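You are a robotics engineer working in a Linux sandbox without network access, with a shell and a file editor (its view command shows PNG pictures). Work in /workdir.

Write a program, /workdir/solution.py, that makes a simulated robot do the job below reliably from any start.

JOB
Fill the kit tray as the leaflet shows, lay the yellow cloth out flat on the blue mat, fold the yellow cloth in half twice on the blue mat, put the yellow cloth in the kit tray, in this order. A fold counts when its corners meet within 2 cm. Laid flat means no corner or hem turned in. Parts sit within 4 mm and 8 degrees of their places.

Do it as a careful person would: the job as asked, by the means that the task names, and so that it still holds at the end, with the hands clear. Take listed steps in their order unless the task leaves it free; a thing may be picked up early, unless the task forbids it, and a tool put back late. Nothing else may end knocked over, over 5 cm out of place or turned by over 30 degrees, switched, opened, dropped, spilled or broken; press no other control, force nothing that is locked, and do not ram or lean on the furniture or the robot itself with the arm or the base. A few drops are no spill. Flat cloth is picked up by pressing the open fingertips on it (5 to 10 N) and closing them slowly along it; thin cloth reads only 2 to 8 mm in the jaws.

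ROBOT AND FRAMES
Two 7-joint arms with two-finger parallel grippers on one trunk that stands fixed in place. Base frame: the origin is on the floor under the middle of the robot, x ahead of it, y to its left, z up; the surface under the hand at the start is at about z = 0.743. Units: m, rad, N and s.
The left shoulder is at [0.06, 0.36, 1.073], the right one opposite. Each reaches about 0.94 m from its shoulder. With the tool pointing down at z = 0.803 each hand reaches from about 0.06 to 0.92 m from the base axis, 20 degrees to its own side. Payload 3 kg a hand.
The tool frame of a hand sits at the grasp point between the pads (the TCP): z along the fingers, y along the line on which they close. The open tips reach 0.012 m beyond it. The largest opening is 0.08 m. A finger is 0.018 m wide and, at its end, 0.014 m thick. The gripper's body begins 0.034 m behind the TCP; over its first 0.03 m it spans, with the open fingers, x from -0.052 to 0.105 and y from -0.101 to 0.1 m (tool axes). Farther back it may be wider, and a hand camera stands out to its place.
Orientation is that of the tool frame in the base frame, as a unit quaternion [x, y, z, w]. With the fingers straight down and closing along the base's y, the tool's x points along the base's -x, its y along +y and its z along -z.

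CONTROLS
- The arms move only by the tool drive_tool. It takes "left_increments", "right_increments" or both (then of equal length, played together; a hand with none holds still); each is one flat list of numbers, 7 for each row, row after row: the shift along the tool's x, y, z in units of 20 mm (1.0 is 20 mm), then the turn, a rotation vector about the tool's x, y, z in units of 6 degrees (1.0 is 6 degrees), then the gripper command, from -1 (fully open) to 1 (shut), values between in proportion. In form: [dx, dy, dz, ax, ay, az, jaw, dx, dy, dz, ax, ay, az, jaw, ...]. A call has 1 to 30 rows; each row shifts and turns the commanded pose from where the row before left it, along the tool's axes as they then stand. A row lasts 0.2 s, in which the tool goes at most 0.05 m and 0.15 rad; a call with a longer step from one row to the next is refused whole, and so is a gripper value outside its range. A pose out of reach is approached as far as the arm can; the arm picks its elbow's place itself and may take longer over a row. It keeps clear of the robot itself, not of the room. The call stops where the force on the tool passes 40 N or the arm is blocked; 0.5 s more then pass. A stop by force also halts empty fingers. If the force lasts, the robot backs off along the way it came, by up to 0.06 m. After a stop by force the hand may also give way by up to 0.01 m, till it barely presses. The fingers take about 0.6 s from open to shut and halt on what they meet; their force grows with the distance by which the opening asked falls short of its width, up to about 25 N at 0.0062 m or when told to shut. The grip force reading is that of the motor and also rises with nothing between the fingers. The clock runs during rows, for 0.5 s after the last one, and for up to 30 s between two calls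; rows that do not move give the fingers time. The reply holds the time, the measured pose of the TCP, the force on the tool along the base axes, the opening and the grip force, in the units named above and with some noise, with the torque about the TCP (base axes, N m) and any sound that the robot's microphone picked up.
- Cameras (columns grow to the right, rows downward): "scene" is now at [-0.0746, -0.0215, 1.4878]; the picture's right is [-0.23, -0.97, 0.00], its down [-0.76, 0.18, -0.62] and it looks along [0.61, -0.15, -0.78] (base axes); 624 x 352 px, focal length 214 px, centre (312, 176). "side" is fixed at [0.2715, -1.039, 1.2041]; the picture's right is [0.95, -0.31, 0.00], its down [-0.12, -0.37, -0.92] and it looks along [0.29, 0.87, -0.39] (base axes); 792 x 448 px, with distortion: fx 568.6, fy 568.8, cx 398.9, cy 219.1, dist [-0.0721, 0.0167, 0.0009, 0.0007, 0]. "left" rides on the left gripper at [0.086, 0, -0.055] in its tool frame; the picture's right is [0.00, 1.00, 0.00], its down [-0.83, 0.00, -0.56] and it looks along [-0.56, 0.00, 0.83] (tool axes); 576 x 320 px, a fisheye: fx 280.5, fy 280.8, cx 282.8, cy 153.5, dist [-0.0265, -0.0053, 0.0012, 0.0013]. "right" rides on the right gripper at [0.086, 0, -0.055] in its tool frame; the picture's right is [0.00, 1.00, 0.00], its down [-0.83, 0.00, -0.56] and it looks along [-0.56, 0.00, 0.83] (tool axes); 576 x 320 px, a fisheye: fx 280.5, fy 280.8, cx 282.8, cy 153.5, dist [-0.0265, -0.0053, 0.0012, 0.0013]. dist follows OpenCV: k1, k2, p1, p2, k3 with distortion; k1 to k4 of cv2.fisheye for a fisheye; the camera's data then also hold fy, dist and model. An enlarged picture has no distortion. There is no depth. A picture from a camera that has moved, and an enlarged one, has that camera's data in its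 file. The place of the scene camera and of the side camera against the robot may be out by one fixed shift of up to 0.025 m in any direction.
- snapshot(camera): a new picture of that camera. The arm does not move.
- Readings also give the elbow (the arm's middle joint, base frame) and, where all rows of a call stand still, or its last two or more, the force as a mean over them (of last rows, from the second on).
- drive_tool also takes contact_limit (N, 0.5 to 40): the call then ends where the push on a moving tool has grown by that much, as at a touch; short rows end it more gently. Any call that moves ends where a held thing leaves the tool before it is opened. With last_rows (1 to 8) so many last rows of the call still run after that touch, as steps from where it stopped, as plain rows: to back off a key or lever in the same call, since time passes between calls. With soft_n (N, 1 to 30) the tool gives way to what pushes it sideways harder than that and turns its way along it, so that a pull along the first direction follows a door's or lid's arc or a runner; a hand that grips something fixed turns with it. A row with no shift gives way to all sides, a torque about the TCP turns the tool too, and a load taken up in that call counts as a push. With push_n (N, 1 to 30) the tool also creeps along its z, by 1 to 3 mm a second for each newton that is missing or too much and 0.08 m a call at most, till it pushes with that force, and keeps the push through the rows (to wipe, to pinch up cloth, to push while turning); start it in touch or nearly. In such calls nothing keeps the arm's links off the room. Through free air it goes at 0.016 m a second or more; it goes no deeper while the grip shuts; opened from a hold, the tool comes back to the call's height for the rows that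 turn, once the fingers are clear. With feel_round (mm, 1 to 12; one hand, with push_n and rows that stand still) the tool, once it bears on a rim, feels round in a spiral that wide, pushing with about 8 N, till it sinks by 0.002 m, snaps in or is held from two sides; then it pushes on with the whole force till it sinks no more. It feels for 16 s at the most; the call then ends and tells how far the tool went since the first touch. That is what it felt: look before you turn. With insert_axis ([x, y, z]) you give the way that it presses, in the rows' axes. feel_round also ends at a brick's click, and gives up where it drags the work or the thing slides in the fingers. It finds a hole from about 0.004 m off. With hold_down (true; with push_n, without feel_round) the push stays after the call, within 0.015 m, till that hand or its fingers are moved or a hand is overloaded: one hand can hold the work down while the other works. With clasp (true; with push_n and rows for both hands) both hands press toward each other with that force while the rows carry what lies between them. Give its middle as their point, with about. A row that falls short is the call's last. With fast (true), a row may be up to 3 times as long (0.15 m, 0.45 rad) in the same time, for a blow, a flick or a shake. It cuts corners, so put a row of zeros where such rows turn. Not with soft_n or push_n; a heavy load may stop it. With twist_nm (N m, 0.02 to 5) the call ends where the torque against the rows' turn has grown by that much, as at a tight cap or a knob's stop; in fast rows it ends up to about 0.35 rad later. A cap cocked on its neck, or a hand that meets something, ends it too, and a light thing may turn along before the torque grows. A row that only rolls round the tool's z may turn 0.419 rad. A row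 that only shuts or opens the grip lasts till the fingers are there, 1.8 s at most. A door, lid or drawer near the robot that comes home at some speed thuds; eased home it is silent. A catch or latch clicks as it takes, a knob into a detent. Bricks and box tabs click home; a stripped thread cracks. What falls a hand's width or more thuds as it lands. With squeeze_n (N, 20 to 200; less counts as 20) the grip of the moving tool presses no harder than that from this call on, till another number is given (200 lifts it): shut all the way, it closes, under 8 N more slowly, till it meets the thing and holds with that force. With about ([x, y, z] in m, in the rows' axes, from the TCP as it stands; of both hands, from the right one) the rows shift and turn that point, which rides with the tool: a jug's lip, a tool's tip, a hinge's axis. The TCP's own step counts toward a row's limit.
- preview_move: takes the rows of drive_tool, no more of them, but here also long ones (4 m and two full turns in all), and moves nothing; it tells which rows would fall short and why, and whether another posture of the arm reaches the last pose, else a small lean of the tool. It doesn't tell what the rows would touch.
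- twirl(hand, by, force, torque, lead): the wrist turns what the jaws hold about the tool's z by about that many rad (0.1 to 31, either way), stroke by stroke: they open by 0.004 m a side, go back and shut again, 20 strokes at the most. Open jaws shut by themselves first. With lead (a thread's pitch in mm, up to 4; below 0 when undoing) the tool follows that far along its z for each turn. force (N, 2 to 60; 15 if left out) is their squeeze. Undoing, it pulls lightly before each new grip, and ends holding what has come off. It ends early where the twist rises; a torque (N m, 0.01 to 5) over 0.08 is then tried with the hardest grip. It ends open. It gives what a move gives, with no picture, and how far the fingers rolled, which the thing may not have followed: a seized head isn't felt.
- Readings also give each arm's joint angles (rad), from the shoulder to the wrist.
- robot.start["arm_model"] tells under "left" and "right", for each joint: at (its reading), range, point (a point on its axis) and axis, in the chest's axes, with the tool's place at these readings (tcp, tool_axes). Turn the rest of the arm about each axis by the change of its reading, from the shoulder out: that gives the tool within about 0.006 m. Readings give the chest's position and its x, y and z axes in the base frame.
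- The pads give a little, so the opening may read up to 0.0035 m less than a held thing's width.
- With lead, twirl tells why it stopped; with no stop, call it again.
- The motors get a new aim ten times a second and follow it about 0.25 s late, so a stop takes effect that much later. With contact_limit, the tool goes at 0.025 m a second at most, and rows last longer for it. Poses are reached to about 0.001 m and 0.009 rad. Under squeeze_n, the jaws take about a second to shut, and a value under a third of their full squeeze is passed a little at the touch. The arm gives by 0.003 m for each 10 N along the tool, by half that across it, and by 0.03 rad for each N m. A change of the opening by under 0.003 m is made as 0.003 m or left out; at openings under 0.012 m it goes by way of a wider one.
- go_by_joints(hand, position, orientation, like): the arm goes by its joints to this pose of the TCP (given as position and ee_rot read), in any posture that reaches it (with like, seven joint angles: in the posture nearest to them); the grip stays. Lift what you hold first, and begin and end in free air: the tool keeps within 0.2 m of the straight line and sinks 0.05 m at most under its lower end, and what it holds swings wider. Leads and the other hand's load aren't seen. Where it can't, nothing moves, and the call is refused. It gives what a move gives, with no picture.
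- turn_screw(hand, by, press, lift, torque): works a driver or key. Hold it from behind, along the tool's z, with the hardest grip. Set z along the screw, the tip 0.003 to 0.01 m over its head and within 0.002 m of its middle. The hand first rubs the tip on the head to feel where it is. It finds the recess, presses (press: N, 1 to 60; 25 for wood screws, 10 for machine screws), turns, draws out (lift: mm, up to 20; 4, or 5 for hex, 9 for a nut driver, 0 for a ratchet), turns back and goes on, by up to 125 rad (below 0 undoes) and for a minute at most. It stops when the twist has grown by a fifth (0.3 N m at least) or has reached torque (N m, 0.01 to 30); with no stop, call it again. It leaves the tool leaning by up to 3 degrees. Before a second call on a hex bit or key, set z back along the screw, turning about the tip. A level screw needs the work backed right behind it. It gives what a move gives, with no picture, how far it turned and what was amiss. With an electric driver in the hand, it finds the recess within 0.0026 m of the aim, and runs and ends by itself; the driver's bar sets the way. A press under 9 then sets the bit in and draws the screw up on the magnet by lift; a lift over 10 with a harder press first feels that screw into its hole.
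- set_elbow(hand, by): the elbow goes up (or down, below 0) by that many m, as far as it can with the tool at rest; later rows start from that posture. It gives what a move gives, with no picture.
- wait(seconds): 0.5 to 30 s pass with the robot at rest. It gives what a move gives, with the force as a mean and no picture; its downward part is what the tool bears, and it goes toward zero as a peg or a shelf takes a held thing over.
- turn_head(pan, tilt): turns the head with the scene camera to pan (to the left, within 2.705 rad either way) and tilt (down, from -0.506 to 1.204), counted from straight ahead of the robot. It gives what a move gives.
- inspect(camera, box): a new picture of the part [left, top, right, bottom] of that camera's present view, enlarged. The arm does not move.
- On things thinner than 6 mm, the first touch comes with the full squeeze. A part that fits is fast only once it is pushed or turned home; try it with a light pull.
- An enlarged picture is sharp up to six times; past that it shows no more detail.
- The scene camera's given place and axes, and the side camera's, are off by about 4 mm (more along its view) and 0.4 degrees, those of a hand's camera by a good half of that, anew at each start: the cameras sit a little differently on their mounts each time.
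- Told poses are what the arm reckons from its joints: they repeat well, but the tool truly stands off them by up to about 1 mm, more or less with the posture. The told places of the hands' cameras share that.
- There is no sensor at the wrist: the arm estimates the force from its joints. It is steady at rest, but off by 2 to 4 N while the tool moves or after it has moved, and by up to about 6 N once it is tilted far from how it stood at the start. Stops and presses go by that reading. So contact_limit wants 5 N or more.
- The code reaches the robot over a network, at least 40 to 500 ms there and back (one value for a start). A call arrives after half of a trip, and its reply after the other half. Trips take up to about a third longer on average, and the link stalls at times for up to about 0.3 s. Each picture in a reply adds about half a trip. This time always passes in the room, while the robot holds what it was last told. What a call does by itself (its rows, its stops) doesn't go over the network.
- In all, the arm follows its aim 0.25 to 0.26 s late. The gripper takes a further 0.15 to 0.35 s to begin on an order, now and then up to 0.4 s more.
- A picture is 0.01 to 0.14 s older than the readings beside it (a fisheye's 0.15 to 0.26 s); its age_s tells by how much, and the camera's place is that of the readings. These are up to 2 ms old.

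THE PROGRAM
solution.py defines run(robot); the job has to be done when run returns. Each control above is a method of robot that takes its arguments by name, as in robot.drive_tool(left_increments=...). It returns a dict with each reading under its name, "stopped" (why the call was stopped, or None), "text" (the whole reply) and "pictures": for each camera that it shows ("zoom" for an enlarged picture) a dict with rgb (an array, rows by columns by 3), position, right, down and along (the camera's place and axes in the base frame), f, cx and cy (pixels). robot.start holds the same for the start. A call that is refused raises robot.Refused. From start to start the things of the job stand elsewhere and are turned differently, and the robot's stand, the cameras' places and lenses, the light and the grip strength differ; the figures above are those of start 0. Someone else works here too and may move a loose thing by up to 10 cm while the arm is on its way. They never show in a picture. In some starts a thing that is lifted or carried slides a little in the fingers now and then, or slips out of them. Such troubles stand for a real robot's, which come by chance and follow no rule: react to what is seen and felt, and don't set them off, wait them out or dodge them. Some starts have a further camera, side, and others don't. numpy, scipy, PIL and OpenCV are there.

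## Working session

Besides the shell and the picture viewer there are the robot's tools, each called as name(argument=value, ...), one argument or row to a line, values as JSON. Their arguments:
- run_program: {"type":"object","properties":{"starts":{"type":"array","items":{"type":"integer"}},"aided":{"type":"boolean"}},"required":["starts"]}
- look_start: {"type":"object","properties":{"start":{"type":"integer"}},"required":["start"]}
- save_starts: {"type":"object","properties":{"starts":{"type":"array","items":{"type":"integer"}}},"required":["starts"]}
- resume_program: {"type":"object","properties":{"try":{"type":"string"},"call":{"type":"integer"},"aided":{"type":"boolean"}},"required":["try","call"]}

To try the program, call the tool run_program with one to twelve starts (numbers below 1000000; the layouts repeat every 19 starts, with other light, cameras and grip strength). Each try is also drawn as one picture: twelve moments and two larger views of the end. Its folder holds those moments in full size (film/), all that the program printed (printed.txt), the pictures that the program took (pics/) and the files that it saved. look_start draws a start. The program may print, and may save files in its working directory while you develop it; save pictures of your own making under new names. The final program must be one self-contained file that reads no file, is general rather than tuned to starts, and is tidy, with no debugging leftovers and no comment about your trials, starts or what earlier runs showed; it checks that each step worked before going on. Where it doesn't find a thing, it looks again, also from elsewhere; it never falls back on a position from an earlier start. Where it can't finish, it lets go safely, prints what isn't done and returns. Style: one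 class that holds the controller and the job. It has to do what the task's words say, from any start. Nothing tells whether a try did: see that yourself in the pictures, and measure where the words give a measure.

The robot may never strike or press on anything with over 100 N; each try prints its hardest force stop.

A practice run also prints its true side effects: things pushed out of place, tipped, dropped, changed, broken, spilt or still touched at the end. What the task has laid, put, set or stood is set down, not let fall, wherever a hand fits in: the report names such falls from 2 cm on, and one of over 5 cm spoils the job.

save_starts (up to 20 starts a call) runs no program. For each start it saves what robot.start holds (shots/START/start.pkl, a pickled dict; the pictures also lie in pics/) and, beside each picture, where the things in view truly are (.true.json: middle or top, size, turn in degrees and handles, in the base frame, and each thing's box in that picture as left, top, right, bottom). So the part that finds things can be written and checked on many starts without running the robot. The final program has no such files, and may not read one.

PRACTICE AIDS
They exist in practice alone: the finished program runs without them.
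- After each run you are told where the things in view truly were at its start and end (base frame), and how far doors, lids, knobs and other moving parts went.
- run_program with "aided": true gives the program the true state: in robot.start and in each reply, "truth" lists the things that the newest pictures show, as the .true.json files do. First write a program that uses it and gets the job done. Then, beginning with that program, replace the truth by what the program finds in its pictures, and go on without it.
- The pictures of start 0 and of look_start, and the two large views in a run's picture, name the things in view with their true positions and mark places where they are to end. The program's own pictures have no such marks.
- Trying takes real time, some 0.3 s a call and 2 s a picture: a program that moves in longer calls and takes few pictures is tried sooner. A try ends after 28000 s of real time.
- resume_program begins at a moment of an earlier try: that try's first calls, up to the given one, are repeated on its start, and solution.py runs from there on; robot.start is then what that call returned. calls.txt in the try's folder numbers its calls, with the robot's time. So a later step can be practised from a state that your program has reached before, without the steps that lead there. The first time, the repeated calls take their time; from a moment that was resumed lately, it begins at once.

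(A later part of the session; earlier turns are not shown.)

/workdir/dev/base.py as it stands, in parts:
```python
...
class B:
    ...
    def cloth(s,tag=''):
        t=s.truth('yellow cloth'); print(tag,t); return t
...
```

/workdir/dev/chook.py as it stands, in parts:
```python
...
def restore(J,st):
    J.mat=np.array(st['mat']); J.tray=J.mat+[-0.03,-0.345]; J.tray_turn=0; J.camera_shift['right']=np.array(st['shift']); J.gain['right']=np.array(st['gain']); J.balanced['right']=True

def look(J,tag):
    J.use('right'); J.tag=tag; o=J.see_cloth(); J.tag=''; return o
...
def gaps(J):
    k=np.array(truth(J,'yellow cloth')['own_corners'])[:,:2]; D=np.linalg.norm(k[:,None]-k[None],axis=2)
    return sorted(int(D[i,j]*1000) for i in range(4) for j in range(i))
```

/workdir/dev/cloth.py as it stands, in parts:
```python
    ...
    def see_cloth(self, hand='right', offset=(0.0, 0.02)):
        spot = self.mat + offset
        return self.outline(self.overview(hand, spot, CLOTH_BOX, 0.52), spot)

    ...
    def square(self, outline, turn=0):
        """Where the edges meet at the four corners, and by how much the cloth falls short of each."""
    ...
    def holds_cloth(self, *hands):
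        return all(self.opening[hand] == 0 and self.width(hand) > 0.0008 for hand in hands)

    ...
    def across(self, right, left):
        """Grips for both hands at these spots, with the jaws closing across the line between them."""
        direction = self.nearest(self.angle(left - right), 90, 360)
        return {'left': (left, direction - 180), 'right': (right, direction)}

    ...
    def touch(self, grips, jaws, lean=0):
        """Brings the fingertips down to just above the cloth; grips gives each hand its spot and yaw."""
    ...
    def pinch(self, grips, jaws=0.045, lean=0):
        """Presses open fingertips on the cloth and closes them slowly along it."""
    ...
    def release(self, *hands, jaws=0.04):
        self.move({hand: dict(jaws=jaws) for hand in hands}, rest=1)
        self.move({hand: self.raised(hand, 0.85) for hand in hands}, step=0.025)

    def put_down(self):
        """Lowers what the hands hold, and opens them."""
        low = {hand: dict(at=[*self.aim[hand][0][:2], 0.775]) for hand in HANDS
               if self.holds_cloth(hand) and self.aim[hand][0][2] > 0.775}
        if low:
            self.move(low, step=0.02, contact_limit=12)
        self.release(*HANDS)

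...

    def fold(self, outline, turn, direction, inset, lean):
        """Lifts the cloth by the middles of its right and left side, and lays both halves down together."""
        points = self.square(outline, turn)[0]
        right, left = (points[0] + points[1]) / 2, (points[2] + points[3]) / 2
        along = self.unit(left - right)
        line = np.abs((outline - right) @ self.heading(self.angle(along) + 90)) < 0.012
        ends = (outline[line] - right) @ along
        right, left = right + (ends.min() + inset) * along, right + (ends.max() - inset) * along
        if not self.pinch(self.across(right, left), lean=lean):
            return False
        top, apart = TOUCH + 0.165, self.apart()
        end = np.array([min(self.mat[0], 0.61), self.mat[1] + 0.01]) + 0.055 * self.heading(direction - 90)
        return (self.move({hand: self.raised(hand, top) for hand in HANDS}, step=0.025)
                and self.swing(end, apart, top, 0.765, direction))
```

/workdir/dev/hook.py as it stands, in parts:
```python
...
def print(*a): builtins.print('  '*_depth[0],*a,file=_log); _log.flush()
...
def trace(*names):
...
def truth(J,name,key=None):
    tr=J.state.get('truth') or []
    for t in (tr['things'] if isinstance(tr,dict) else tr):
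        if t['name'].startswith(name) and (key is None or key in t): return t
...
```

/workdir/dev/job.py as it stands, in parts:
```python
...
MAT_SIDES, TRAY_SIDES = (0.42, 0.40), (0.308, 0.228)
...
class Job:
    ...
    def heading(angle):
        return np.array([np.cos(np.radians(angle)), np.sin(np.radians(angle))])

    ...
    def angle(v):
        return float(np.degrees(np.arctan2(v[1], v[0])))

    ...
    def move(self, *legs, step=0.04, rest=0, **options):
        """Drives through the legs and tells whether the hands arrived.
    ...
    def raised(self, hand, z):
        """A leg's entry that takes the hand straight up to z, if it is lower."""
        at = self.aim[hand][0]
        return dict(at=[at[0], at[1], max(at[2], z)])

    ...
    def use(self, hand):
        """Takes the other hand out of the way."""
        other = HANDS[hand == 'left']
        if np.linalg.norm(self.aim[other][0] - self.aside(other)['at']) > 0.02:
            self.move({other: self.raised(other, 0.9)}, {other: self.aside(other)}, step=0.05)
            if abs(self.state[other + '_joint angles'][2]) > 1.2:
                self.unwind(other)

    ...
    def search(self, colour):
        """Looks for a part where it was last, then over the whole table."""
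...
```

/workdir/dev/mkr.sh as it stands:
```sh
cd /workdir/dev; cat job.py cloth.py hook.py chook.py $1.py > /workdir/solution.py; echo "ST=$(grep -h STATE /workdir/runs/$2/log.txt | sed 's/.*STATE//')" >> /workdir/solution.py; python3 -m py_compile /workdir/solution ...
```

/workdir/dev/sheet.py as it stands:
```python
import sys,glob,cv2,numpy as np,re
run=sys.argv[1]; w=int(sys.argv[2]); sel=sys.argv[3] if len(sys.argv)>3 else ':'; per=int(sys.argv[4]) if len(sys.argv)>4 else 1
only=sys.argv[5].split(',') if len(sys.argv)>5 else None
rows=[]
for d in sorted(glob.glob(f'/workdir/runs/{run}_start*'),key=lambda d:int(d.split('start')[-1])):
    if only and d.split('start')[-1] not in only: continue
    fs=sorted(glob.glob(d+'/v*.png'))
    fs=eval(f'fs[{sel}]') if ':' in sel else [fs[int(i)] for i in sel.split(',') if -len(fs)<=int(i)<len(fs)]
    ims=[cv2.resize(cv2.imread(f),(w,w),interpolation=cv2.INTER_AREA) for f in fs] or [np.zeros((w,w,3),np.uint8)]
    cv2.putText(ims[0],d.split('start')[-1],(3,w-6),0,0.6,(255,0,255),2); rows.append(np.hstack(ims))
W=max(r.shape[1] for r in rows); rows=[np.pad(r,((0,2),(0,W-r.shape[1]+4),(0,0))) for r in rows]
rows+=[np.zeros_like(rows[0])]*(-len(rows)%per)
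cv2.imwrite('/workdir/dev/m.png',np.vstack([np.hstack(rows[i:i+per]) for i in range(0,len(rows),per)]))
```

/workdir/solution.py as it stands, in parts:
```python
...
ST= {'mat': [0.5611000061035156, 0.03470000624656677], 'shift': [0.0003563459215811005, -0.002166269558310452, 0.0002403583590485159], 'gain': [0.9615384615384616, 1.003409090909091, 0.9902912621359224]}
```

View /workdir/dev/m.png

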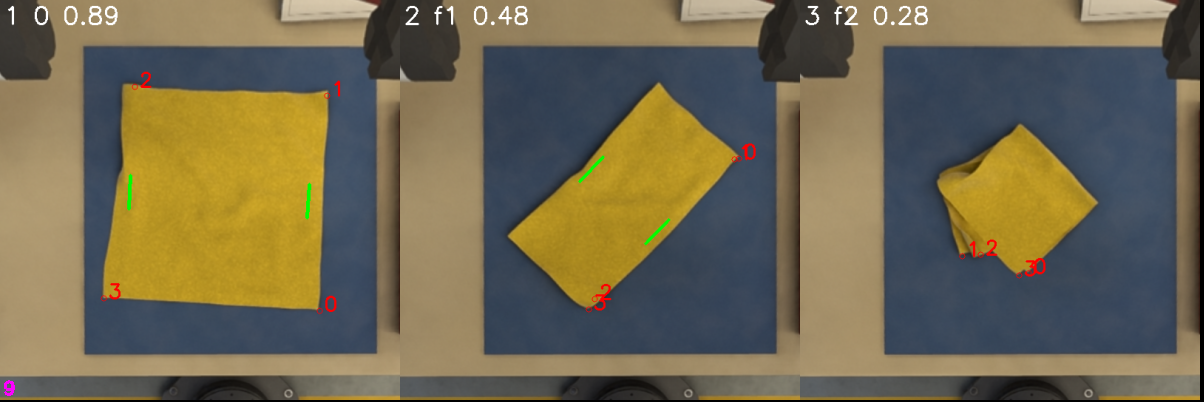

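```bash
cd /workdir; tail -30 runs/033_start9/calls.txt | cut -c1-120; python3 - <<'E'
s=open('dev/cloth.py').read()
s=s.replace("def fold(self, outline, turn, direction, inset, lean):","def fold(self, outline, turn, direction, inset, lean, jaws=0.045):")
s=s.replace("self.pinch(self.across(right, left), lean=lean)","self.pinch(self.across(right, left), jaws, lean)")
open('dev/cloth.py','w').write(s)
E
cat > dev/d3.py <<'E'
trace('smooth','iron','unwind')
def dev(J):
    restore(J,ST); o=look(J,'f1')
    print(J.fold(o,-45,45,0.018,12,0.065)); J.put_down(); o=look(J,'f2'); print('RES f2',gaps(J),truth(J,'yellow cloth')['own_corners'])
E
sh dev/mkr.sh d3 032_start9
```

```text
92 322.5 s drive_tool
93 326.2 s drive_tool
94 327.6 s drive_tool
95 331.5 s drive_tool
96 335.7 s drive_tool
97 336.1 s inspect
98 338.1 s drive_tool
99 338.6 s inspect
100 344.2 s drive_tool
101 353.6 s drive_tool
102 355.0 s drive_tool
103 357.2 s drive_tool
104 360.0 s drive_tool
105 362.9 s drive_tool
106 364.8 s drive_tool
107 366.8 s drive_tool
108 369.6 s drive_tool
109 374.9 s drive_tool
110 375.3 s inspect
111 382.4 s drive_tool
112 391.4 s drive_tool
113 392.7 s drive_tool
114 395.0 s drive_tool
115 396.8 s drive_tool
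116 399.7 s drive_tool
117 402.6 s drive_tool
118 404.3 s drive_tool
119 409.1 s drive_tool
120 412.2 s drive_tool
121 412.6 s inspect
```

resume_program(
  try="033_start9",
  call=110,
  aided=true,
)

```text
start 9: the program ran to its end; ended at 411 s after 13 calls; force stops 0; side effects: none; picture: runs/034_start9/film.png
truly, at the start (base frame, m): green service fuse middle [0.479, 0.261, 0.765], turned -166.0 degrees; red service fuse middle [0.541, 0.485, 0.765], turned -65.0 degrees; blue service fuse middle [0.476, 0.374, 0.765], turned -56.0 degrees; yellow service fuse middle [0.426, 0.331, 0.765], turned 90.0 degrees; purple tape roll middle [0.379, 0.45, 0.749], turned 112.0 degrees; yellow cloth middle [0.679, 0.313, 0.76], its own corners [[0.693, 0.427, 0.741], [0.664, 0.343, 0.741], [0.627, 0.194, 0.744], [0.613, 0.242, 0.741]], 22% lying open; blue mat top [0.56, 0.03, 0.743], turned -90.0 degrees; kit tray top [0.49, -0.315, 0.744], turned -90.0 degrees; kit tray middle [0.53, -0.315, 0.76], turned -90.0 degrees
truly, at the end (base frame, m): green service fuse middle [0.562, 0.675, 0.765], turned 117.0 degrees; red service fuse middle [0.506, 0.673, 0.765], turned -168.0 degrees; blue service fuse middle [0.444, 0.674, 0.765], turned -147.0 degrees; yellow service fuse middle [0.384, 0.675, 0.765], turned 6.0 degrees; purple tape roll middle [0.392, 0.401, 0.749], turned 100.0 degrees; yellow cloth middle [0.569, 0.028, 0.747], its own corners [[0.476, 0.014, 0.744], [0.477, 0.028, 0.745], [0.476, 0.019, 0.759], [0.47, 0.029, 0.749]], 27% lying open; blue mat top [0.56, 0.03, 0.743], turned -90.0 degrees; kit tray top [0.49, -0.315, 0.744], turned -90.0 degrees
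```

```bash
cd /workdir; cat runs/034_start9/log.txt | cut -c1-400; python3 dev/sheet.py 034 400
```

```text
 VIEW 1 f1 c=2 area 0.475 (0.5, [6, 16, 267, 288, 272, 283], 0.761) j3 0.468 0.218
 ~ 4 {'push_n': 9}  l[0.5982, 0.0797, 0.758] F[0.0, 1.8, 8.0] w0.003 r[0.5247, 0.0042, 0.759] F[-1.1, -0.8, 9.1] w0.003
 pinch -> True [0.003, 0.003]
 True
 VIEW 2 f2 c=13 area 0.244 (0.27, [14, 12, 9, 16, 5, 7], 0.763) j3 0.424 0.278
 RES f2 [4, 7, 9, 11, 14, 16] [[0.476, 0.014, 0.744], [0.477, 0.028, 0.745], [0.476, 0.019, 0.759], [0.47, 0.029, 0.749]]
 end t 410.2 calls 13 real 71
```

View /workdir/dev/m.png

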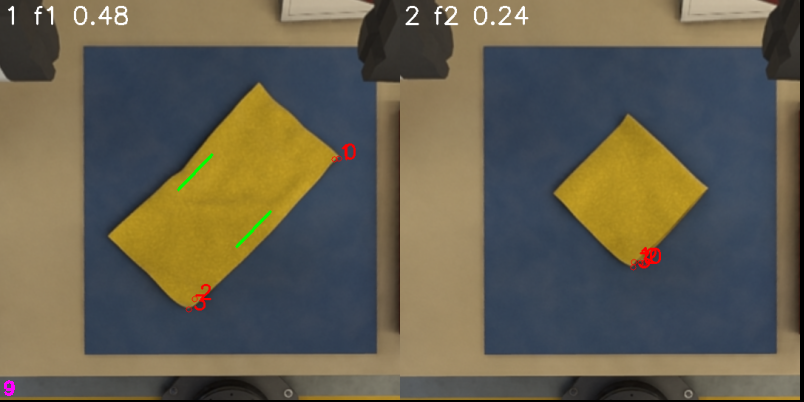

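```bash
cd /workdir; cat >> dev/cloth.py <<'E'

    def stow(self, outline):
        """Lifts the folded cloth by its last fold and draws it over the tray's left rim into the free part."""
        right, left = self.square(outline, -45)[0][[1, 2]]
        outward = self.angle(left - right) - 90
        self.use('right')
        if not self.pinch({'right': ((right + left) / 2 - 0.018 * self.heading(outward), outward + 90)}, 0.065):
            return False
        along, left = self.heading(self.tray_turn), self.heading(self.tray_turn + 90)
        rim = self.tray + CLOTH_PLACE * along + TRAY_SIDES[1] / 2 * left
        legs = [{'right': dict(at=[*rim - inside * left, z], yaw=self.tray_turn)} for inside, z in OVER_RIM]
        self.move({'right': self.raised('right', 0.91)}, legs[0], step=0.02, rest=2)
        if not self.holds_cloth('right'):
            return False
        self.move(*legs[1:], step=0.02)
        self.release('right', jaws=0.03)
        return True
E
python3 - <<'E'
s=open('/workdir/dev/job.py').read()
s=s.replace("RELAY =","CLOTH_PLACE = -0.04\nOVER_RIM = ((-0.07, 0.905), (0.03, 0.885), (0.10, 0.81), (0.155, 0.775), (0.17, 0.766))\nRELAY =",1)
open('/workdir/dev/job.py','w').write(s)
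E
cat > dev/d3.py <<'E'
trace('smooth','iron','unwind')
def dev(J):
    restore(J,ST); o=look(J,'f2')
    print(J.stow(o)); o=J.see_cloth('right',(-0.07,-0.345)); print('RES tray',gaps(J),truth(J,'yellow cloth'))
E
sh dev/mkr.sh d3 032_start9
```

```text
(no output)
```

resume_program(
  try="034_start9",
  call=123,
  aided=true,
)

```text
start 9: the program ran to its end; ended at 444 s after 11 calls; force stops 0; side effects: none; picture: runs/035_start9/film.png
truly, at the start (base frame, m): green service fuse middle [0.479, 0.261, 0.765], turned -166.0 degrees; red service fuse middle [0.541, 0.485, 0.765], turned -65.0 degrees; blue service fuse middle [0.476, 0.374, 0.765], turned -56.0 degrees; yellow service fuse middle [0.426, 0.331, 0.765], turned 90.0 degrees; purple tape roll middle [0.379, 0.45, 0.749], turned 112.0 degrees; yellow cloth middle [0.679, 0.313, 0.76], its own corners [[0.693, 0.427, 0.741], [0.664, 0.343, 0.741], [0.627, 0.194, 0.744], [0.613, 0.242, 0.741]], 22% lying open; blue mat top [0.56, 0.03, 0.743], turned -90.0 degrees; kit tray top [0.49, -0.315, 0.744], turned -90.0 degrees; kit tray middle [0.53, -0.315, 0.76], turned -90.0 degrees
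truly, at the end (base frame, m): green service fuse middle [0.562, 0.675, 0.765], turned 117.0 degrees; red service fuse middle [0.506, 0.673, 0.765], turned -168.0 degrees; blue service fuse middle [0.444, 0.674, 0.765], turned -147.0 degrees; yellow service fuse middle [0.384, 0.675, 0.765], turned 6.0 degrees; purple tape roll middle [0.392, 0.401, 0.749], turned 100.0 degrees; yellow cloth middle [0.487, -0.333, 0.749], its own corners [[0.417, -0.261, 0.745], [0.427, -0.262, 0.749], [0.417, -0.269, 0.755], [0.42, -0.263, 0.755]], 24% lying open; blue mat top [0.56, 0.03, 0.743], turned -90.0 degrees; kit tray top [0.49, -0.315, 0.744], turned -90.0 degrees; kit tray middle [0.53, -0.315, 0.76], turned -90.0 degrees
```

```bash
cd /workdir; cat runs/035_start9/log.txt | cut -c1-600; python3 dev/sheet.py 035 400
```

```text
 VIEW 1 f2 c=2 area 0.245 (0.27, [14, 12, 9, 16, 5, 7], 0.763) j3 0.424 0.276
 ~ 4 {'push_n': 9}  r[0.6128, -0.005, 0.7573] F[-1.1, -0.6, 8.1] w0.0083
 pinch -> True [0.0065]
 True
 VIEW 2  c=11 area 0.232 (0.24, [10, 7, 12, 4, 8, 7], 0.769) j3 0.422 0.066
 RES tray [3, 6, 7, 8, 10, 12] {'name': 'yellow cloth', 'centre': [0.487, -0.333, 0.749], 'corners': [[0.416, -0.404, 0.755], [0.556, -0.41, 0.753], [0.564, -0.265, 0.749], [0.417, -0.261, 0.745]], 'top_z': 0.769, 'own_corners': [[0.417, -0.261, 0.745], [0.427, -0.262, 0.749], [0.417, -0.269, 0.755], [0.42, -0.263, 0.755]], 'lies_open': 0.24}
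 end t 443.5 calls 11 real 94
```

View /workdir/dev/m.png

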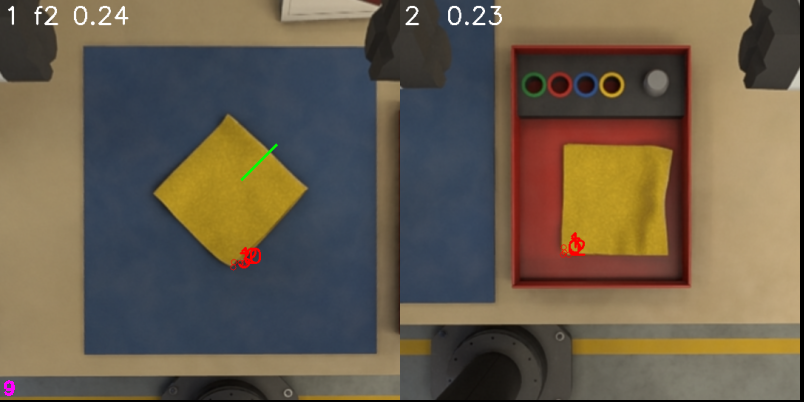

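```bash
cd /workdir; for s in 1 7 13 14; do echo == $s; grep -E "VIEW|missing" runs/032_start$s/log.txt | grep -A1 -E "VIEW [0-9]+ (tu|sm1|un)" | grep -v "^--" | sed 's/j3.*//' | cut -c1-130; done
```

```text
== 1
 VIEW 5 un c=61 area 0.869 (0.93, [261, 286, 242, 287, 390, 369], 0.769) 
 missing [ 7. 17. -5.  2.] sides [291. 280. 242. 289.]
 VIEW 11 sm1 c=98 area 0.909 (0.96, [271, 289, 275, 291, 411, 384], 0.758) 
 missing [ 5. 20.  7. -1.] sides [293. 298. 283. 293.]
 VIEW 12 tu-1 c=110 area 0.906 (0.94, [252, 250, 268, 276, 405, 331], 0.758) 
 missing [21.  4. 22.  3.] sides [282. 296. 277. 292.]
 VIEW 17 sm1 c=142 area 0.899 (0.94, [261, 263, 265, 278, 411, 340], 0.757) 
 missing [18.  2. 24.  3.] sides [288. 293. 287. 289.]
 VIEW 18 tu-1 c=154 area 0.833 (0.87, [252, 209, 264, 282, 373, 340], 0.763) 
 missing [ 5.  5.  2. 22.] sides [273. 293. 258. 293.]
 VIEW 24 sm1 c=192 area 0.775 (0.82, [257, 265, 237, 282, 418, 308], 0.763) 
 missing [  8.  16. -17.  16.] sides [285. 251. 262. 287.]
 VIEW 25 tu-1 c=204 area 0.869 (0.91, [248, 253, 261, 278, 409, 322], 0.762) 
 missing [20.  0. 19. -1.] sides [274. 288. 283. 286.]
== 7
 VIEW 5 un c=61 area 0.784 (0.82, [266, 286, 230, 209, 371, 333], 0.764) 
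 missing [ 1.  2. -3.  5.] sides [246. 290. 246. 287.]
 VIEW 10 sm1 c=92 area 0.770 (0.8, [238, 287, 234, 289, 412, 317], 0.759) 
 missing [ 5. -2. -4.  2.] sides [223. 283. 276. 289.]
 VIEW 11 tu-1 c=104 area 0.903 (0.94, [247, 289, 251, 282, 412, 338], 0.758) 
 missing [14.  6.  6.  2.] sides [269. 291. 288. 288.]
 VIEW 16 sm1 c=137 area 0.897 (0.94, [251, 292, 254, 285, 409, 351], 0.756) 
 missing [15.  3. -1.  1.] sides [267. 293. 288. 288.]
 VIEW 17 tu1 c=149 area 0.899 (0.94, [267, 280, 259, 292, 409, 364], 0.771) 
 missing [-12.  22.   3.   3.] sides [256. 295. 284. 289.]
 VIEW 21 sm1 c=175 area 0.920 (0.96, [293, 287, 292, 299, 422, 405], 0.752) 
 missing [0. 3. 4. 2.] sides [287. 299. 292. 288.]
== 13
 VIEW 7 un c=81 area 0.694 (0.74, [209, 228, 289, 250, 380, 310], 0.768) 
 missing [  5.   2. -24.   7.] sides [253. 253. 202. 294.]
 VIEW 13 sm1 c=121 area 0.819 (0.86, [284, 233, 278, 250, 416, 312], 0.762) 
 missing [2. 2. 2. 9.] sides [215. 306. 286. 287.]
 VIEW 14 tu-1 c=133 area 0.893 (0.93, [290, 265, 276, 260, 411, 358], 0.759) 
 missing [23. 11.  7.  6.] sides [283. 290. 284. 291.]
 VIEW 20 sm1 c=169 area 0.896 (0.94, [292, 266, 294, 261, 417, 366], 0.754) 
 missing [29.  6.  5.  5.] sides [291. 299. 288. 288.]
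 VIEW 21 tu1 c=181 area 0.904 (0.95, [273, 269, 282, 268, 416, 354], 0.761) 
 missing [ 9. 14.  1.  8.] sides [274. 292. 282. 292.]
 VIEW 26 sm1 c=213 area 0.898 (0.94, [285, 268, 286, 271, 417, 366], 0.759) 
 missing [ 2. 12.  0.  4.] sides [267. 297. 288. 287.]
 VIEW 27 tu-1 c=225 area 0.901 (0.95, [293, 268, 282, 267, 417, 365], 0.756) 
 missing [17.  1.  4.  5.] sides [271. 287. 287. 294.]
== 14
 VIEW 4 un c=53 area 0.392 (0.43, [137, 227, 243, 130, 108, 112], 0.78) 
 VIEW 5 un c=56 area 0.393 (0.43, [137, 227, 243, 130, 108, 112], 0.78) 
   VIEW 6 un c=63 area 0.282 (0.31, [126, 193, 185, 159, 310, 77], 0.789) 
   VIEW 7 un c=73 area 0.190 (0.23, [70, 142, 197, 76, 210, 61], 0.786) 
   VIEW 8 un c=83 area 0.231 (0.26, [189, 93, 121, 230, 310, 47], 0.782) 
   VIEW 9 un c=94 area 0.342 (0.38, [211, 179, 219, 212, 384, 64], 0.775) 
 VIEW 10 un c=106 area 0.689 (0.72, [286, 281, 161, 203, 351, 321], 0.769) 
 missing [  0.   2. -12.   3.] sides [246. 278. 173. 289.]
 VIEW 18 sm1 c=149 area 0.674 (0.71, [285, 277, 195, 155, 373, 279], 0.763) 
 missing [ 3.  1. 40.  5.] sides [209. 336. 231. 293.]
 VIEW 19 tu-1 c=161 area 0.826 (0.87, [289, 284, 246, 249, 389, 368], 0.759) 
 missing [ 1. -5.  1.  5.] sides [262. 286. 265. 286.]
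 VIEW 25 sm1 c=197 area 0.926 (0.95, [292, 288, 277, 295, 412, 403], 0.757) 
 missing [2. 2. 3. 6.] sides [292. 298. 290. 292.]
```

```bash
cd /workdir; for s in 3 6 9 15; do echo == $s; grep -E -B3 "SHORT" runs/032_start$s/log.txt | head -8 | cut -c1-260; done; python3 - <<'E'
import pickle,glob,numpy as np
for s,vs in ((1,(5,11,12,17,18,25)),(7,(5,11,16,17,21)),(13,(14,20,21,26,27)),(14,(19,25))):
    for v in vs:
        d=pickle.load(open(f'runs/032_start{s}/o{v:02d}.pkl','rb')); k=np.array(d['truth']['own_corners'])
        print(s,v,((k[:,2]-0.744)*1000).round(),d['truth']['lies_open'])
E
grep -h -B3 "left the tool" runs/032_start{3,6,14}/log.txt | cut -c1-260
```

```text
== 3
   ~ 106 {'contact_limit': 6} stopped in row 15 (left hand): the force on the tool changed by as much as  l[0.648, 0.1877, 1.0469] F[-0.6, -5.9, 1.0] w0.0032 r[0.6487, -0.1212, 1.0472] F[1.7, 5.7, -0.5] w0.0024
   apart 0.30890093881372394 True
   VIEW 12 un c=112 area 0.407 (0.43, [193, 121, 242, 261, 150, 357], 0.793) j3 0.351 0.426
   SHORT {right:{at:(0.5607,0.09573,0.7585),yaw:75.14,pitch:0},step:0.004} [0.6885, 0.1817, 0.7752] [0.5562, 0.052, 0.9734]
   pinch -> False [0.052]
   VIEW 13 un c=115 area 0.407 (0.43, [193, 121, 242, 261, 150, 357], 0.793) j3 0.351 0.442
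   SHORT {right:{at:(0.5608,0.09583,0.7585),yaw:73.58,pitch:0},step:0.004} [0.6886, 0.1816, 0.7752] [0.5555, 0.0525, 0.9722]
   pinch -> False [0.052]
== 6
   ~ 170 {'contact_limit': 6} stopped in row 9 (left hand): the force on the tool changed by as much as w l[0.7009, 0.1164, 1.0472] F[0.2, -2.7, -2.4] w0.0024 r[0.6992, -0.1607, 1.0462] F[0.7, 3.3, 0.0] w0.0024
   apart 0.27710701903777174 True
   VIEW 18 un c=176 area 0.509 (0.54, [241, 249, 82, 201, 317, 175], 0.775) j3 0.361 0.36
   SHORT {right:{at:(0.5811,0.01444,0.7585),yaw:74.3,pitch:0},step:0.004} [0.74, 0.1113, 0.7751] [0.5809, -0.0115, 0.9507]
   pinch -> False [0.0513]
   VIEW 19 un c=179 area 0.509 (0.54, [241, 249, 82, 201, 317, 175], 0.775) j3 0.361 0.332
   SHORT {right:{at:(0.581,0.01438,0.7585),yaw:75.12,pitch:0},step:0.004} [0.7395, 0.1112, 0.7752] [0.5813, -0.0117, 0.9526]
   pinch -> False [0.0524]
== 9
   ~ 43 {'contact_limit': 6} stopped in row 17 (right hand): the force on the tool changed by as much as l[0.6008, 0.2548, 1.0452] F[-1.3, -1.5, -0.3] w0.002 r[0.6004, -0.0851, 1.0463] F[0.5, 1.5, -0.5] w0.0022
   apart 0.33990201529264286 True
   VIEW 4  c=49 area 0.439 (0.47, [273, 242, 224, 160, 373, 118], 0.774) j3 0.288 0.456
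   SHORT {right:{at:(0.494,0.1111,0.7585),yaw:83.07,pitch:0},step:0.004} [0.6411, 0.2497, 0.7765] [0.495, 0.1105, 0.8905]
   pinch -> False [0.045]
   SHORT {right:{at:[0.5044, 0.0047, 1.1686],yaw:0,pitch:-26.35,jaws:0.08}} [0.6411, 0.2498, 0.7764] [0.4947, 0.1104, 0.8907]
== 15
   ~ 142 {'contact_limit': 6} stopped in row 11 (left hand): the force on the tool changed by as much as  l[0.6972, 0.1828, 1.0477] F[-0.4, -3.6, 0.0] w0.0023 r[0.6958, -0.1235, 1.0482] F[1.3, 3.8, 1.1] w0.0026
   apart 0.306303607553029 True
   VIEW 15 un c=148 area 0.389 (0.41, [240, 224, 203, 194, 57, 252], 0.778) j3 0.101 0.278
   SHORT {right:{at:(0.6108,0.03345,0.7585),yaw:99.77,pitch:0},step:0.004} [0.7378, 0.1761, 0.775] [0.6044, 0.0204, 0.9263]
   pinch -> False [0.0476]
   VIEW 16 un c=151 area 0.389 (0.41, [240, 224, 203, 194, 57, 252], 0.778) j3 0.101 0.26
   SHORT {right:{at:(0.6108,0.03331,0.7585),yaw:99.28,pitch:0},step:0.004} [0.7377, 0.176, 0.775] [0.6041, 0.0218, 0.9296]
   pinch -> False [0.0475]
1 5 [ 8. 15.  0.  3.] 0.93
1 11 [ 5. 14.  0.  2.] 0.96
1 12 [14.  0.  0. 14.] 0.94
1 17 [ 8.  0.  0. 11.] 0.94
1 18 [ 0.  4. 10.  0.] 0.87
1 25 [15.  0.  4. 18.] 0.91
7 5 [2. 3. 7. 0.] 0.82
7 11 [ 6.  0.  9. 14.] 0.94
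7 16 [ 1.  0.  4. 12.] 0.94
7 17 [ 1. 27. 13.  0.] 0.94
7 21 [0. 5. 0. 0.] 0.96
13 14 [0. 0. 5. 0.] 0.93
13 20 [0. 0. 2. 0.] 0.94
13 21 [ 4. 16.  3. 17.] 0.95
13 26 [ 4. 15.  1. 12.] 0.94
13 27 [0. 0. 5. 0.] 0.95
14 19 [5. 1. 4. 1.] 0.87
14 25 [ 7. 13.  3.  1.] 0.95
   length 0.3088639392228396
   ~ 40 {'push_n': 9}  r[0.5938, 0.094, 0.7581] F[1.7, 6.2, 8.8] w0.0032
   pinch -> True [0.0032]
   ~ 43 {'contact_limit': 6} stopped in row 11 (left hand): the held thing left the tool; the commanded  l[0.6482, 0.1787, 1.0461] F[1.3, -1.0, 1.3] w0.0 r[0.6492, -0.1124, 1.0473] F[1.7, 1.1, 1.1] w0.0028
--
   VIEW 10 un c=97 area 0.272 (0.31, [136, 200, 185, 85, 282, 63], 0.791) j3 0.419 0.415
   ~ 99 {'push_n': 9}  r[0.6793, -0.0578, 0.7566] F[1.0, 1.1, 9.4] w0.0044
   pinch -> True [0.0037]
   ~ 102 {'contact_limit': 6} stopped in row 8 (right hand): the held thing left the tool; the commanded  l[0.7211, 0.0641, 1.0461] F[-1.3, 2.0, -0.2] w0.0027 r[0.7214, -0.1859, 1.0461] F[1.2, -1.5, -0.5] w0.0
--
   length 0.3177599980166628
   ~ 138 {'push_n': 9}  r[0.5292, 0.0203, 0.7578] F[-0.3, 0.7, 8.4] w0.0034
   pinch -> True [0.0031]
   ~ 141 {'contact_limit': 6} stopped in row 17 (left hand): the held thing left the tool; the commanded  l[0.7006, 0.1523, 1.0462] F[-1.1, 2.1, -1.3] w0.0 r[0.7001, -0.1955, 1.0464] F[0.9, -1.0, 0.5] w0.0031
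--
 peak ([0.5411, -0.4779],1.012)
 peak ([0.5387, -0.477],0.76)
 SHORT {left:{at:(0.304,0.5219,0.87)}} [0.2758, 0.2168, 0.8488] [0.45, -0.4508, 1.08]
 ~ 19 {} stopped in row 6 (left hand): the held thing left the tool; the commanded p l[0.4563, 0.313, 0.8491] F[0.0, 0.6, 0.5] w0.0
--
   length 0.3162711132550731
   ~ 42 {'push_n': 9}  r[0.4761, 0.0284, 0.757] F[-2.3, -1.3, 8.9] w0.003
   pinch -> True [0.0026]
   ~ 45 {'contact_limit': 6} stopped in row 22 (right hand): the held thing left the tool; the commanded l[0.5141, 0.112, 1.0456] F[-1.0, -0.9, -1.5] w0.0022 r[0.5128, -0.2506, 1.0465] F[-0.9, -1.7, 0.0] w0.0015
```

```bash
cd /workdir; python3 - <<'E'
import re,glob,pickle,numpy as np
for d in sorted(glob.glob('runs/032_start*')):
    L=open(d+'/log.txt').read().split('\n'); mat=np.array(eval([l for l in L if 'STATE' in l][0].split('STATE')[1])['mat'])
    y=max(mat[1]-0.10,-0.17); far=0.06+np.sqrt((np.sqrt(0.719**2-(1.17-0.863)**2)+0.07)**2-(y-0.36)**2); A=np.array([np.clip(mat[0]-0.05,0.44,far),y+0.44])
    ln=None
    for l in L:
        if 'length' in l: ln=float(l.split()[1])
        m=re.search(r"push_n': 9}  r\[([^\]]*)\]",l)
        if m: r=np.array(eval(m.group(1)))[:2]
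        m=re.search(r"VIEW (\d+)",l)
        if m: v=int(m.group(1))
        if 'apart' in l and ln:
            k=np.array(pickle.load(open(f'{d}/o{v:02d}.pkl','rb'))['truth']['own_corners'])[:,:2]
            print(d[-7:],v,'L %.3f at pinch %.3f'%(ln,np.linalg.norm(A-r)),l.strip()[:11],l.split()[-1],'corner dist to A',(np.linalg.norm(k-A,axis=1)*1000).round(),'to E',(np.linalg.norm(k-r,axis=1)*1000).round()); ln=None
E
python3 dev/sheet.py 032 240 0:8 1 3,6,13,15
```

```text
_start1 3 L 0.285 at pinch 0.244 apart 0.294 True corner dist to A [286. 252.  48. 169.] to E [ 88.  55. 237. 141.]
start13 5 L 0.321 at pinch 0.260 apart 0.366 False corner dist to A [ 23. 199. 324. 240.] to E [238. 100.  93.  38.]
start14 3 L 0.316 at pinch 0.244 apart 0.362 True corner dist to A [320. 235.  13. 153.] to E [ 88.  79. 256.  95.]
start14 8 L 0.308 at pinch 0.228 apart 0.313 True corner dist to A [315. 126.   5.  97.] to E [ 87. 102. 223. 144.]
start15 4 L 0.341 at pinch 0.276 apart 0.347 True corner dist to A [ 25. 192. 344. 201.] to E [277.  95.  92.  79.]
start15 14 L 0.291 at pinch 0.263 apart 0.306 True corner dist to A [249.  16. 148. 272.] to E [ 66. 264. 116.  54.]
start15 22 L 0.349 at pinch 0.285 apart 0.368 False corner dist to A [353. 136.   6. 200.] to E [ 77. 151. 291.  91.]
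_start3 3 L 0.309 at pinch 0.232 apart 0.291 True corner dist to A [312. 243.  13. 204.] to E [ 91.  57. 242. 103.]
_start3 11 L 0.301 at pinch 0.246 apart 0.308 True corner dist to A [128.  35. 168. 306.] to E [156. 279. 131.  95.]
_start3 19 L 0.277 at pinch 0.221 apart 0.307 True corner dist to A [170. 289. 110.  33.] to E [108.  97. 112. 248.]
_start3 24 L 0.278 at pinch 0.227 apart 0.309 True corner dist to A [132. 280. 213.  19.] to E [ 95.  87. 110. 208.]
_start6 9 L 0.288 at pinch 0.221 apart 0.271 True corner dist to A [ 22. 116. 292. 169.] to E [200. 149.  76.  71.]
_start6 14 L 0.318 at pinch 0.250 apart 0.347 True corner dist to A [322. 202.  17. 203.] to E [ 81.  62. 244.  84.]
_start6 17 L 0.282 at pinch 0.243 apart 0.277 True corner dist to A [ 21. 208. 294. 183.] to E [251.  79.  75. 136.]
_start6 22 L 0.322 at pinch 0.255 apart 0.318 True corner dist to A [ 36. 206. 325.  91.] to E [291. 134.  89. 167.]
_start6 25 L 0.323 at pinch 0.257 apart 0.371 False corner dist to A [ 20. 182. 325. 166.] to E [237.  78.  86. 124.]
_start7 3 L 0.360 at pinch 0.282 apart 0.363 True corner dist to A [  4. 246. 369. 174.] to E [280. 134.  96. 134.]
_start9 3 L 0.333 at pinch 0.261 apart 0.339 True corner dist to A [340. 173.   5. 232.] to E [ 93. 113. 266.  61.]
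```

View /workdir/dev/m.png

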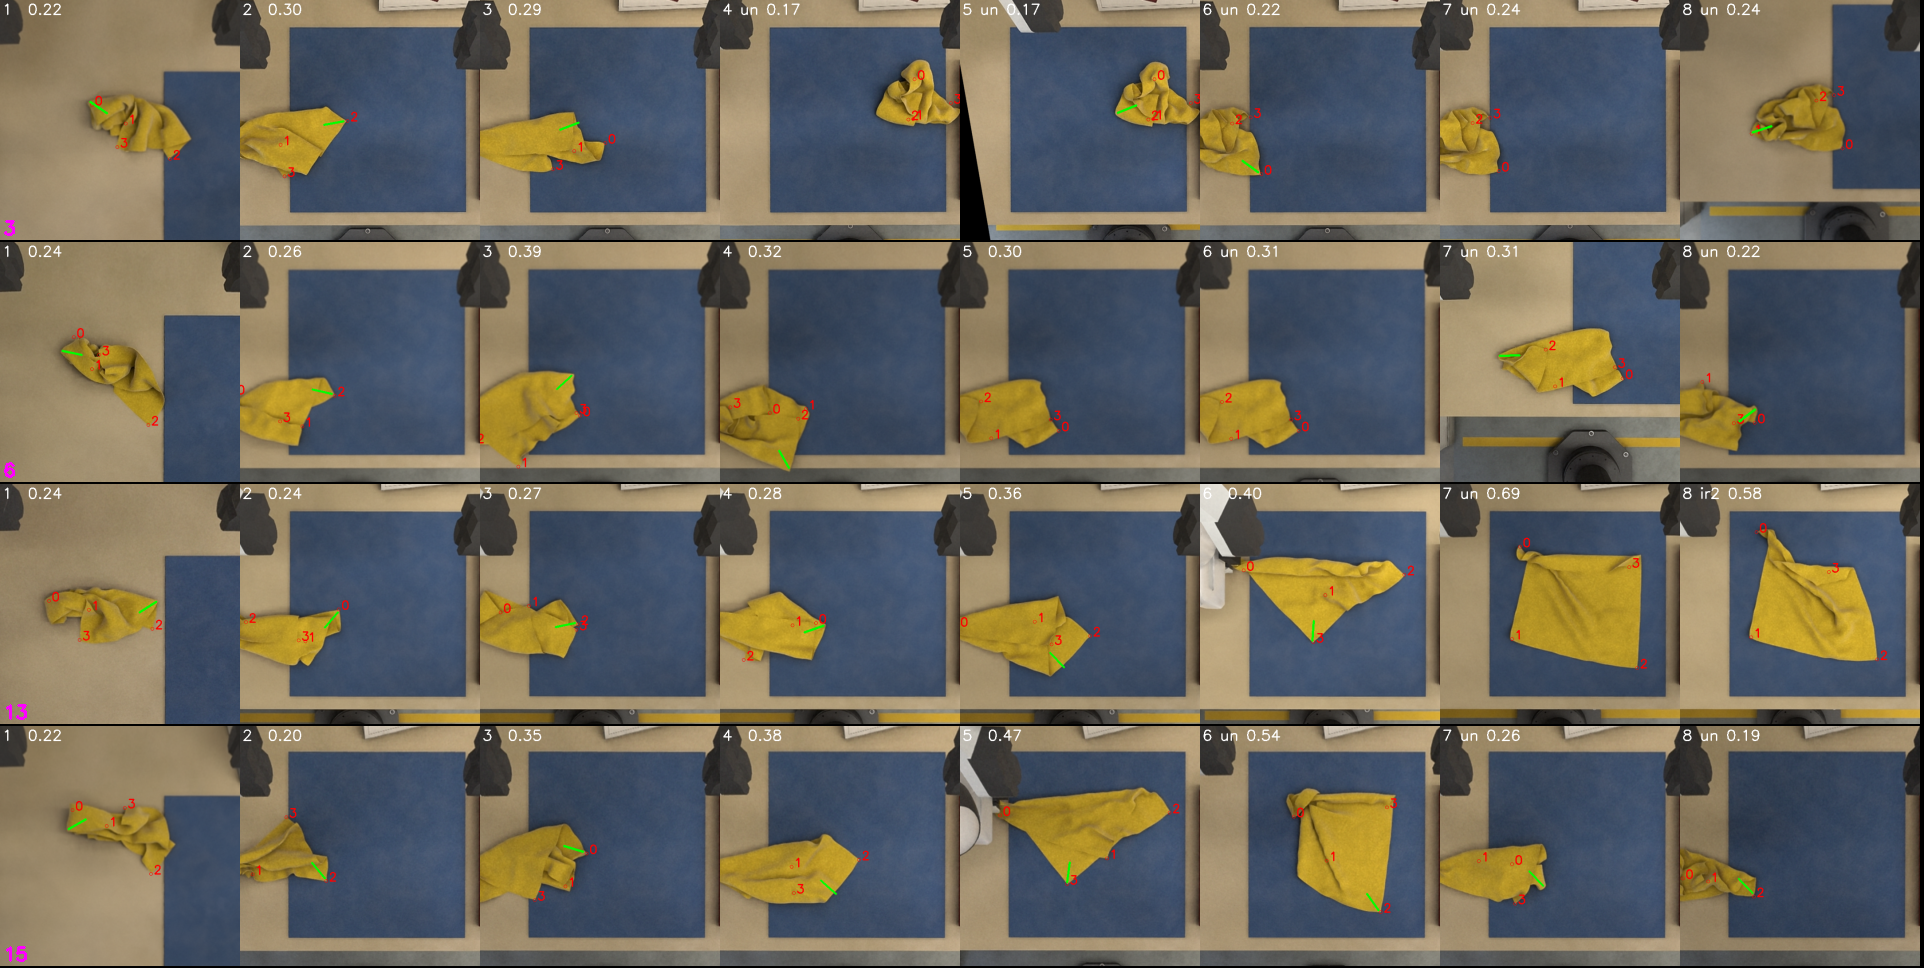

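```bash
cd /workdir; cat > dev/chain.py <<'E'
import numpy as np
def sim(P,L,drag=1.0,n=16):
    P=np.array(P,float); dt=0.002; T=0.2*len(P)+0.8; h=P[0].copy(); h2=h.copy()
    x=np.stack([np.full(n+1,h[0]),h[1]-np.arange(n+1)*L/n],1); v=np.zeros_like(x); first=None; minx=9
    for t in np.arange(0,T,dt):
        a=np.array([np.interp(t,0.2*np.arange(len(P)),P[:,k]) for k in (0,1)])
        h2+=(a-h2)*dt/0.06; h+=(h2-h)*dt/0.06
        v[:,1]-=9.81*dt; v*=1-drag*dt; y=x+v*dt; y[0]=h
        for it in range(12):
            for par in (0,1):
                i=np.arange(par,n,2); d=y[i+1]-y[i]; l=np.linalg.norm(d,axis=1,keepdims=True); c=d*(1-L/n/l)
                w=np.where(i==0,0,0.5)[:,None]; y[i]+=w*c; y[i+1]-=(1-w)*c
            y[0]=h
        g=y[:,1]<0
        if g.any():
            if first is None: d=y[-1]-y[-4]; d2=y[-1]-y[0]; first=(round(t,2),round(np.degrees(np.arctan2(-d[0],-d[1]))),round(np.degrees(np.arctan2(-d2[0],-d2[1]))),round(y[-1,0],3))
            pen=-y[g,1]; y[g,1]=0; dx=y[g,0]-x[g,0]; y[g,0]-=np.sign(dx)*np.minimum(np.abs(dx),0.6*pen)
        v=(y-x)/dt; x=y; minx=min(minx,x[:,0].min())
    return 'touch(t,tipang,ang,x)',first,'final',round(h[0]-x[-1,0],3),'minx',round(minx,3),'maxstep',round(np.linalg.norm(np.diff(P,axis=0),axis=1).max(),3)
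S=np.array(((0.14, 1), (0.55, 1), (0.96, 1), (0.65, 0.79), (0.38, 0.38), (0.14, 0.12),(0.07,0.08),(0,0.05),(0,0.03)))
print('present',sim(S*[-0.29,0.29],0.27))
for L in (0.40,0.33,0.25):
  for name,P in dict(
    a=[(-.10,.42),(-.245,.42),(-.39,.42),(-.39,.42),(-.27,.34),(-.18,.225),(-.10,.11),(-.04,.04),(0,.02)],
    b=[(-.10,.42),(-.245,.42),(-.39,.42),(-.28,.37),(-.19,.255),(-.12,.125),(-.05,.05),(0,.02)],
    c=[(-.39,.42),(-.25,.38),(-.15,.27),(-.09,.14),(-.04,.05),(0,.02)],
    d=[(-.14,.42),(-.28,.42),(-.42,.42),(-.30,.35),(-.20,.24),(-.11,.12),(-.04,.04),(0,.02)],
    ).items(): print(L,name,sim(P,L))
E
python3 dev/chain.py
```

```text
present ('touch(t,tipang,ang,x)', (np.float64(0.86), 85, 55, np.float64(-0.342)), 'final', np.float64(0.269), 'minx', np.float64(-0.398), 'maxstep', np.float64(0.142))
0.4 a ('touch(t,tipang,ang,x)', (np.float64(1.04), 57, 46, np.float64(-0.499)), 'final', np.float64(0.387), 'minx', np.float64(-0.604), 'maxstep', np.float64(0.146))
0.4 b ('touch(t,tipang,ang,x)', (np.float64(0.96), 98, 53, np.float64(-0.468)), 'final', np.float64(0.397), 'minx', np.float64(-0.541), 'maxstep', np.float64(0.148))
0.4 c ('touch(t,tipang,ang,x)', (np.float64(0.29), 5, 17, np.float64(-0.39)), 'final', np.float64(0.356), 'minx', np.float64(-0.405), 'maxstep', np.float64(0.149))
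0.4 d ('touch(t,tipang,ang,x)', (np.float64(0.6), -14, 4, np.float64(-0.382)), 'final', np.float64(0.397), 'minx', np.float64(-0.548), 'maxstep', np.float64(0.15))
0.33 a ('touch(t,tipang,ang,x)', (np.float64(1.07), 77, 36, np.float64(-0.381)), 'final', np.float64(0.277), 'minx', np.float64(-0.586), 'maxstep', np.float64(0.146))
0.33 b ('touch(t,tipang,ang,x)', (np.float64(0.97), 69, 46, np.float64(-0.399)), 'final', np.float64(0.327), 'minx', np.float64(-0.529), 'maxstep', np.float64(0.148))
0.33 c ('touch(t,tipang,ang,x)', (np.float64(0.48), 56, 24, np.float64(-0.301)), 'final', np.float64(0.248), 'minx', np.float64(-0.39), 'maxstep', np.float64(0.149))
0.33 d ('touch(t,tipang,ang,x)', (np.float64(0.96), 74, 47, np.float64(-0.41)), 'final', np.float64(0.327), 'minx', np.float64(-0.548), 'maxstep', np.float64(0.15))
0.25 a ('touch(t,tipang,ang,x)', (np.float64(1.07), -12, 1, np.float64(-0.203)), 'final', np.float64(0.082), 'minx', np.float64(-0.558), 'maxstep', np.float64(0.146))
0.25 b ('touch(t,tipang,ang,x)', (np.float64(0.98), 53, 27, np.float64(-0.282)), 'final', np.float64(0.17), 'minx', np.float64(-0.509), 'maxstep', np.float64(0.148))
0.25 c ('touch(t,tipang,ang,x)', (np.float64(0.54), -6, 2, np.float64(-0.156)), 'final', np.float64(0.071), 'minx', np.float64(-0.39), 'maxstep', np.float64(0.149))
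0.25 d ('touch(t,tipang,ang,x)', (np.float64(0.96), 54, 29, np.float64(-0.3)), 'final', np.float64(0.178), 'minx', np.float64(-0.531), 'maxstep', np.float64(0.15))
```

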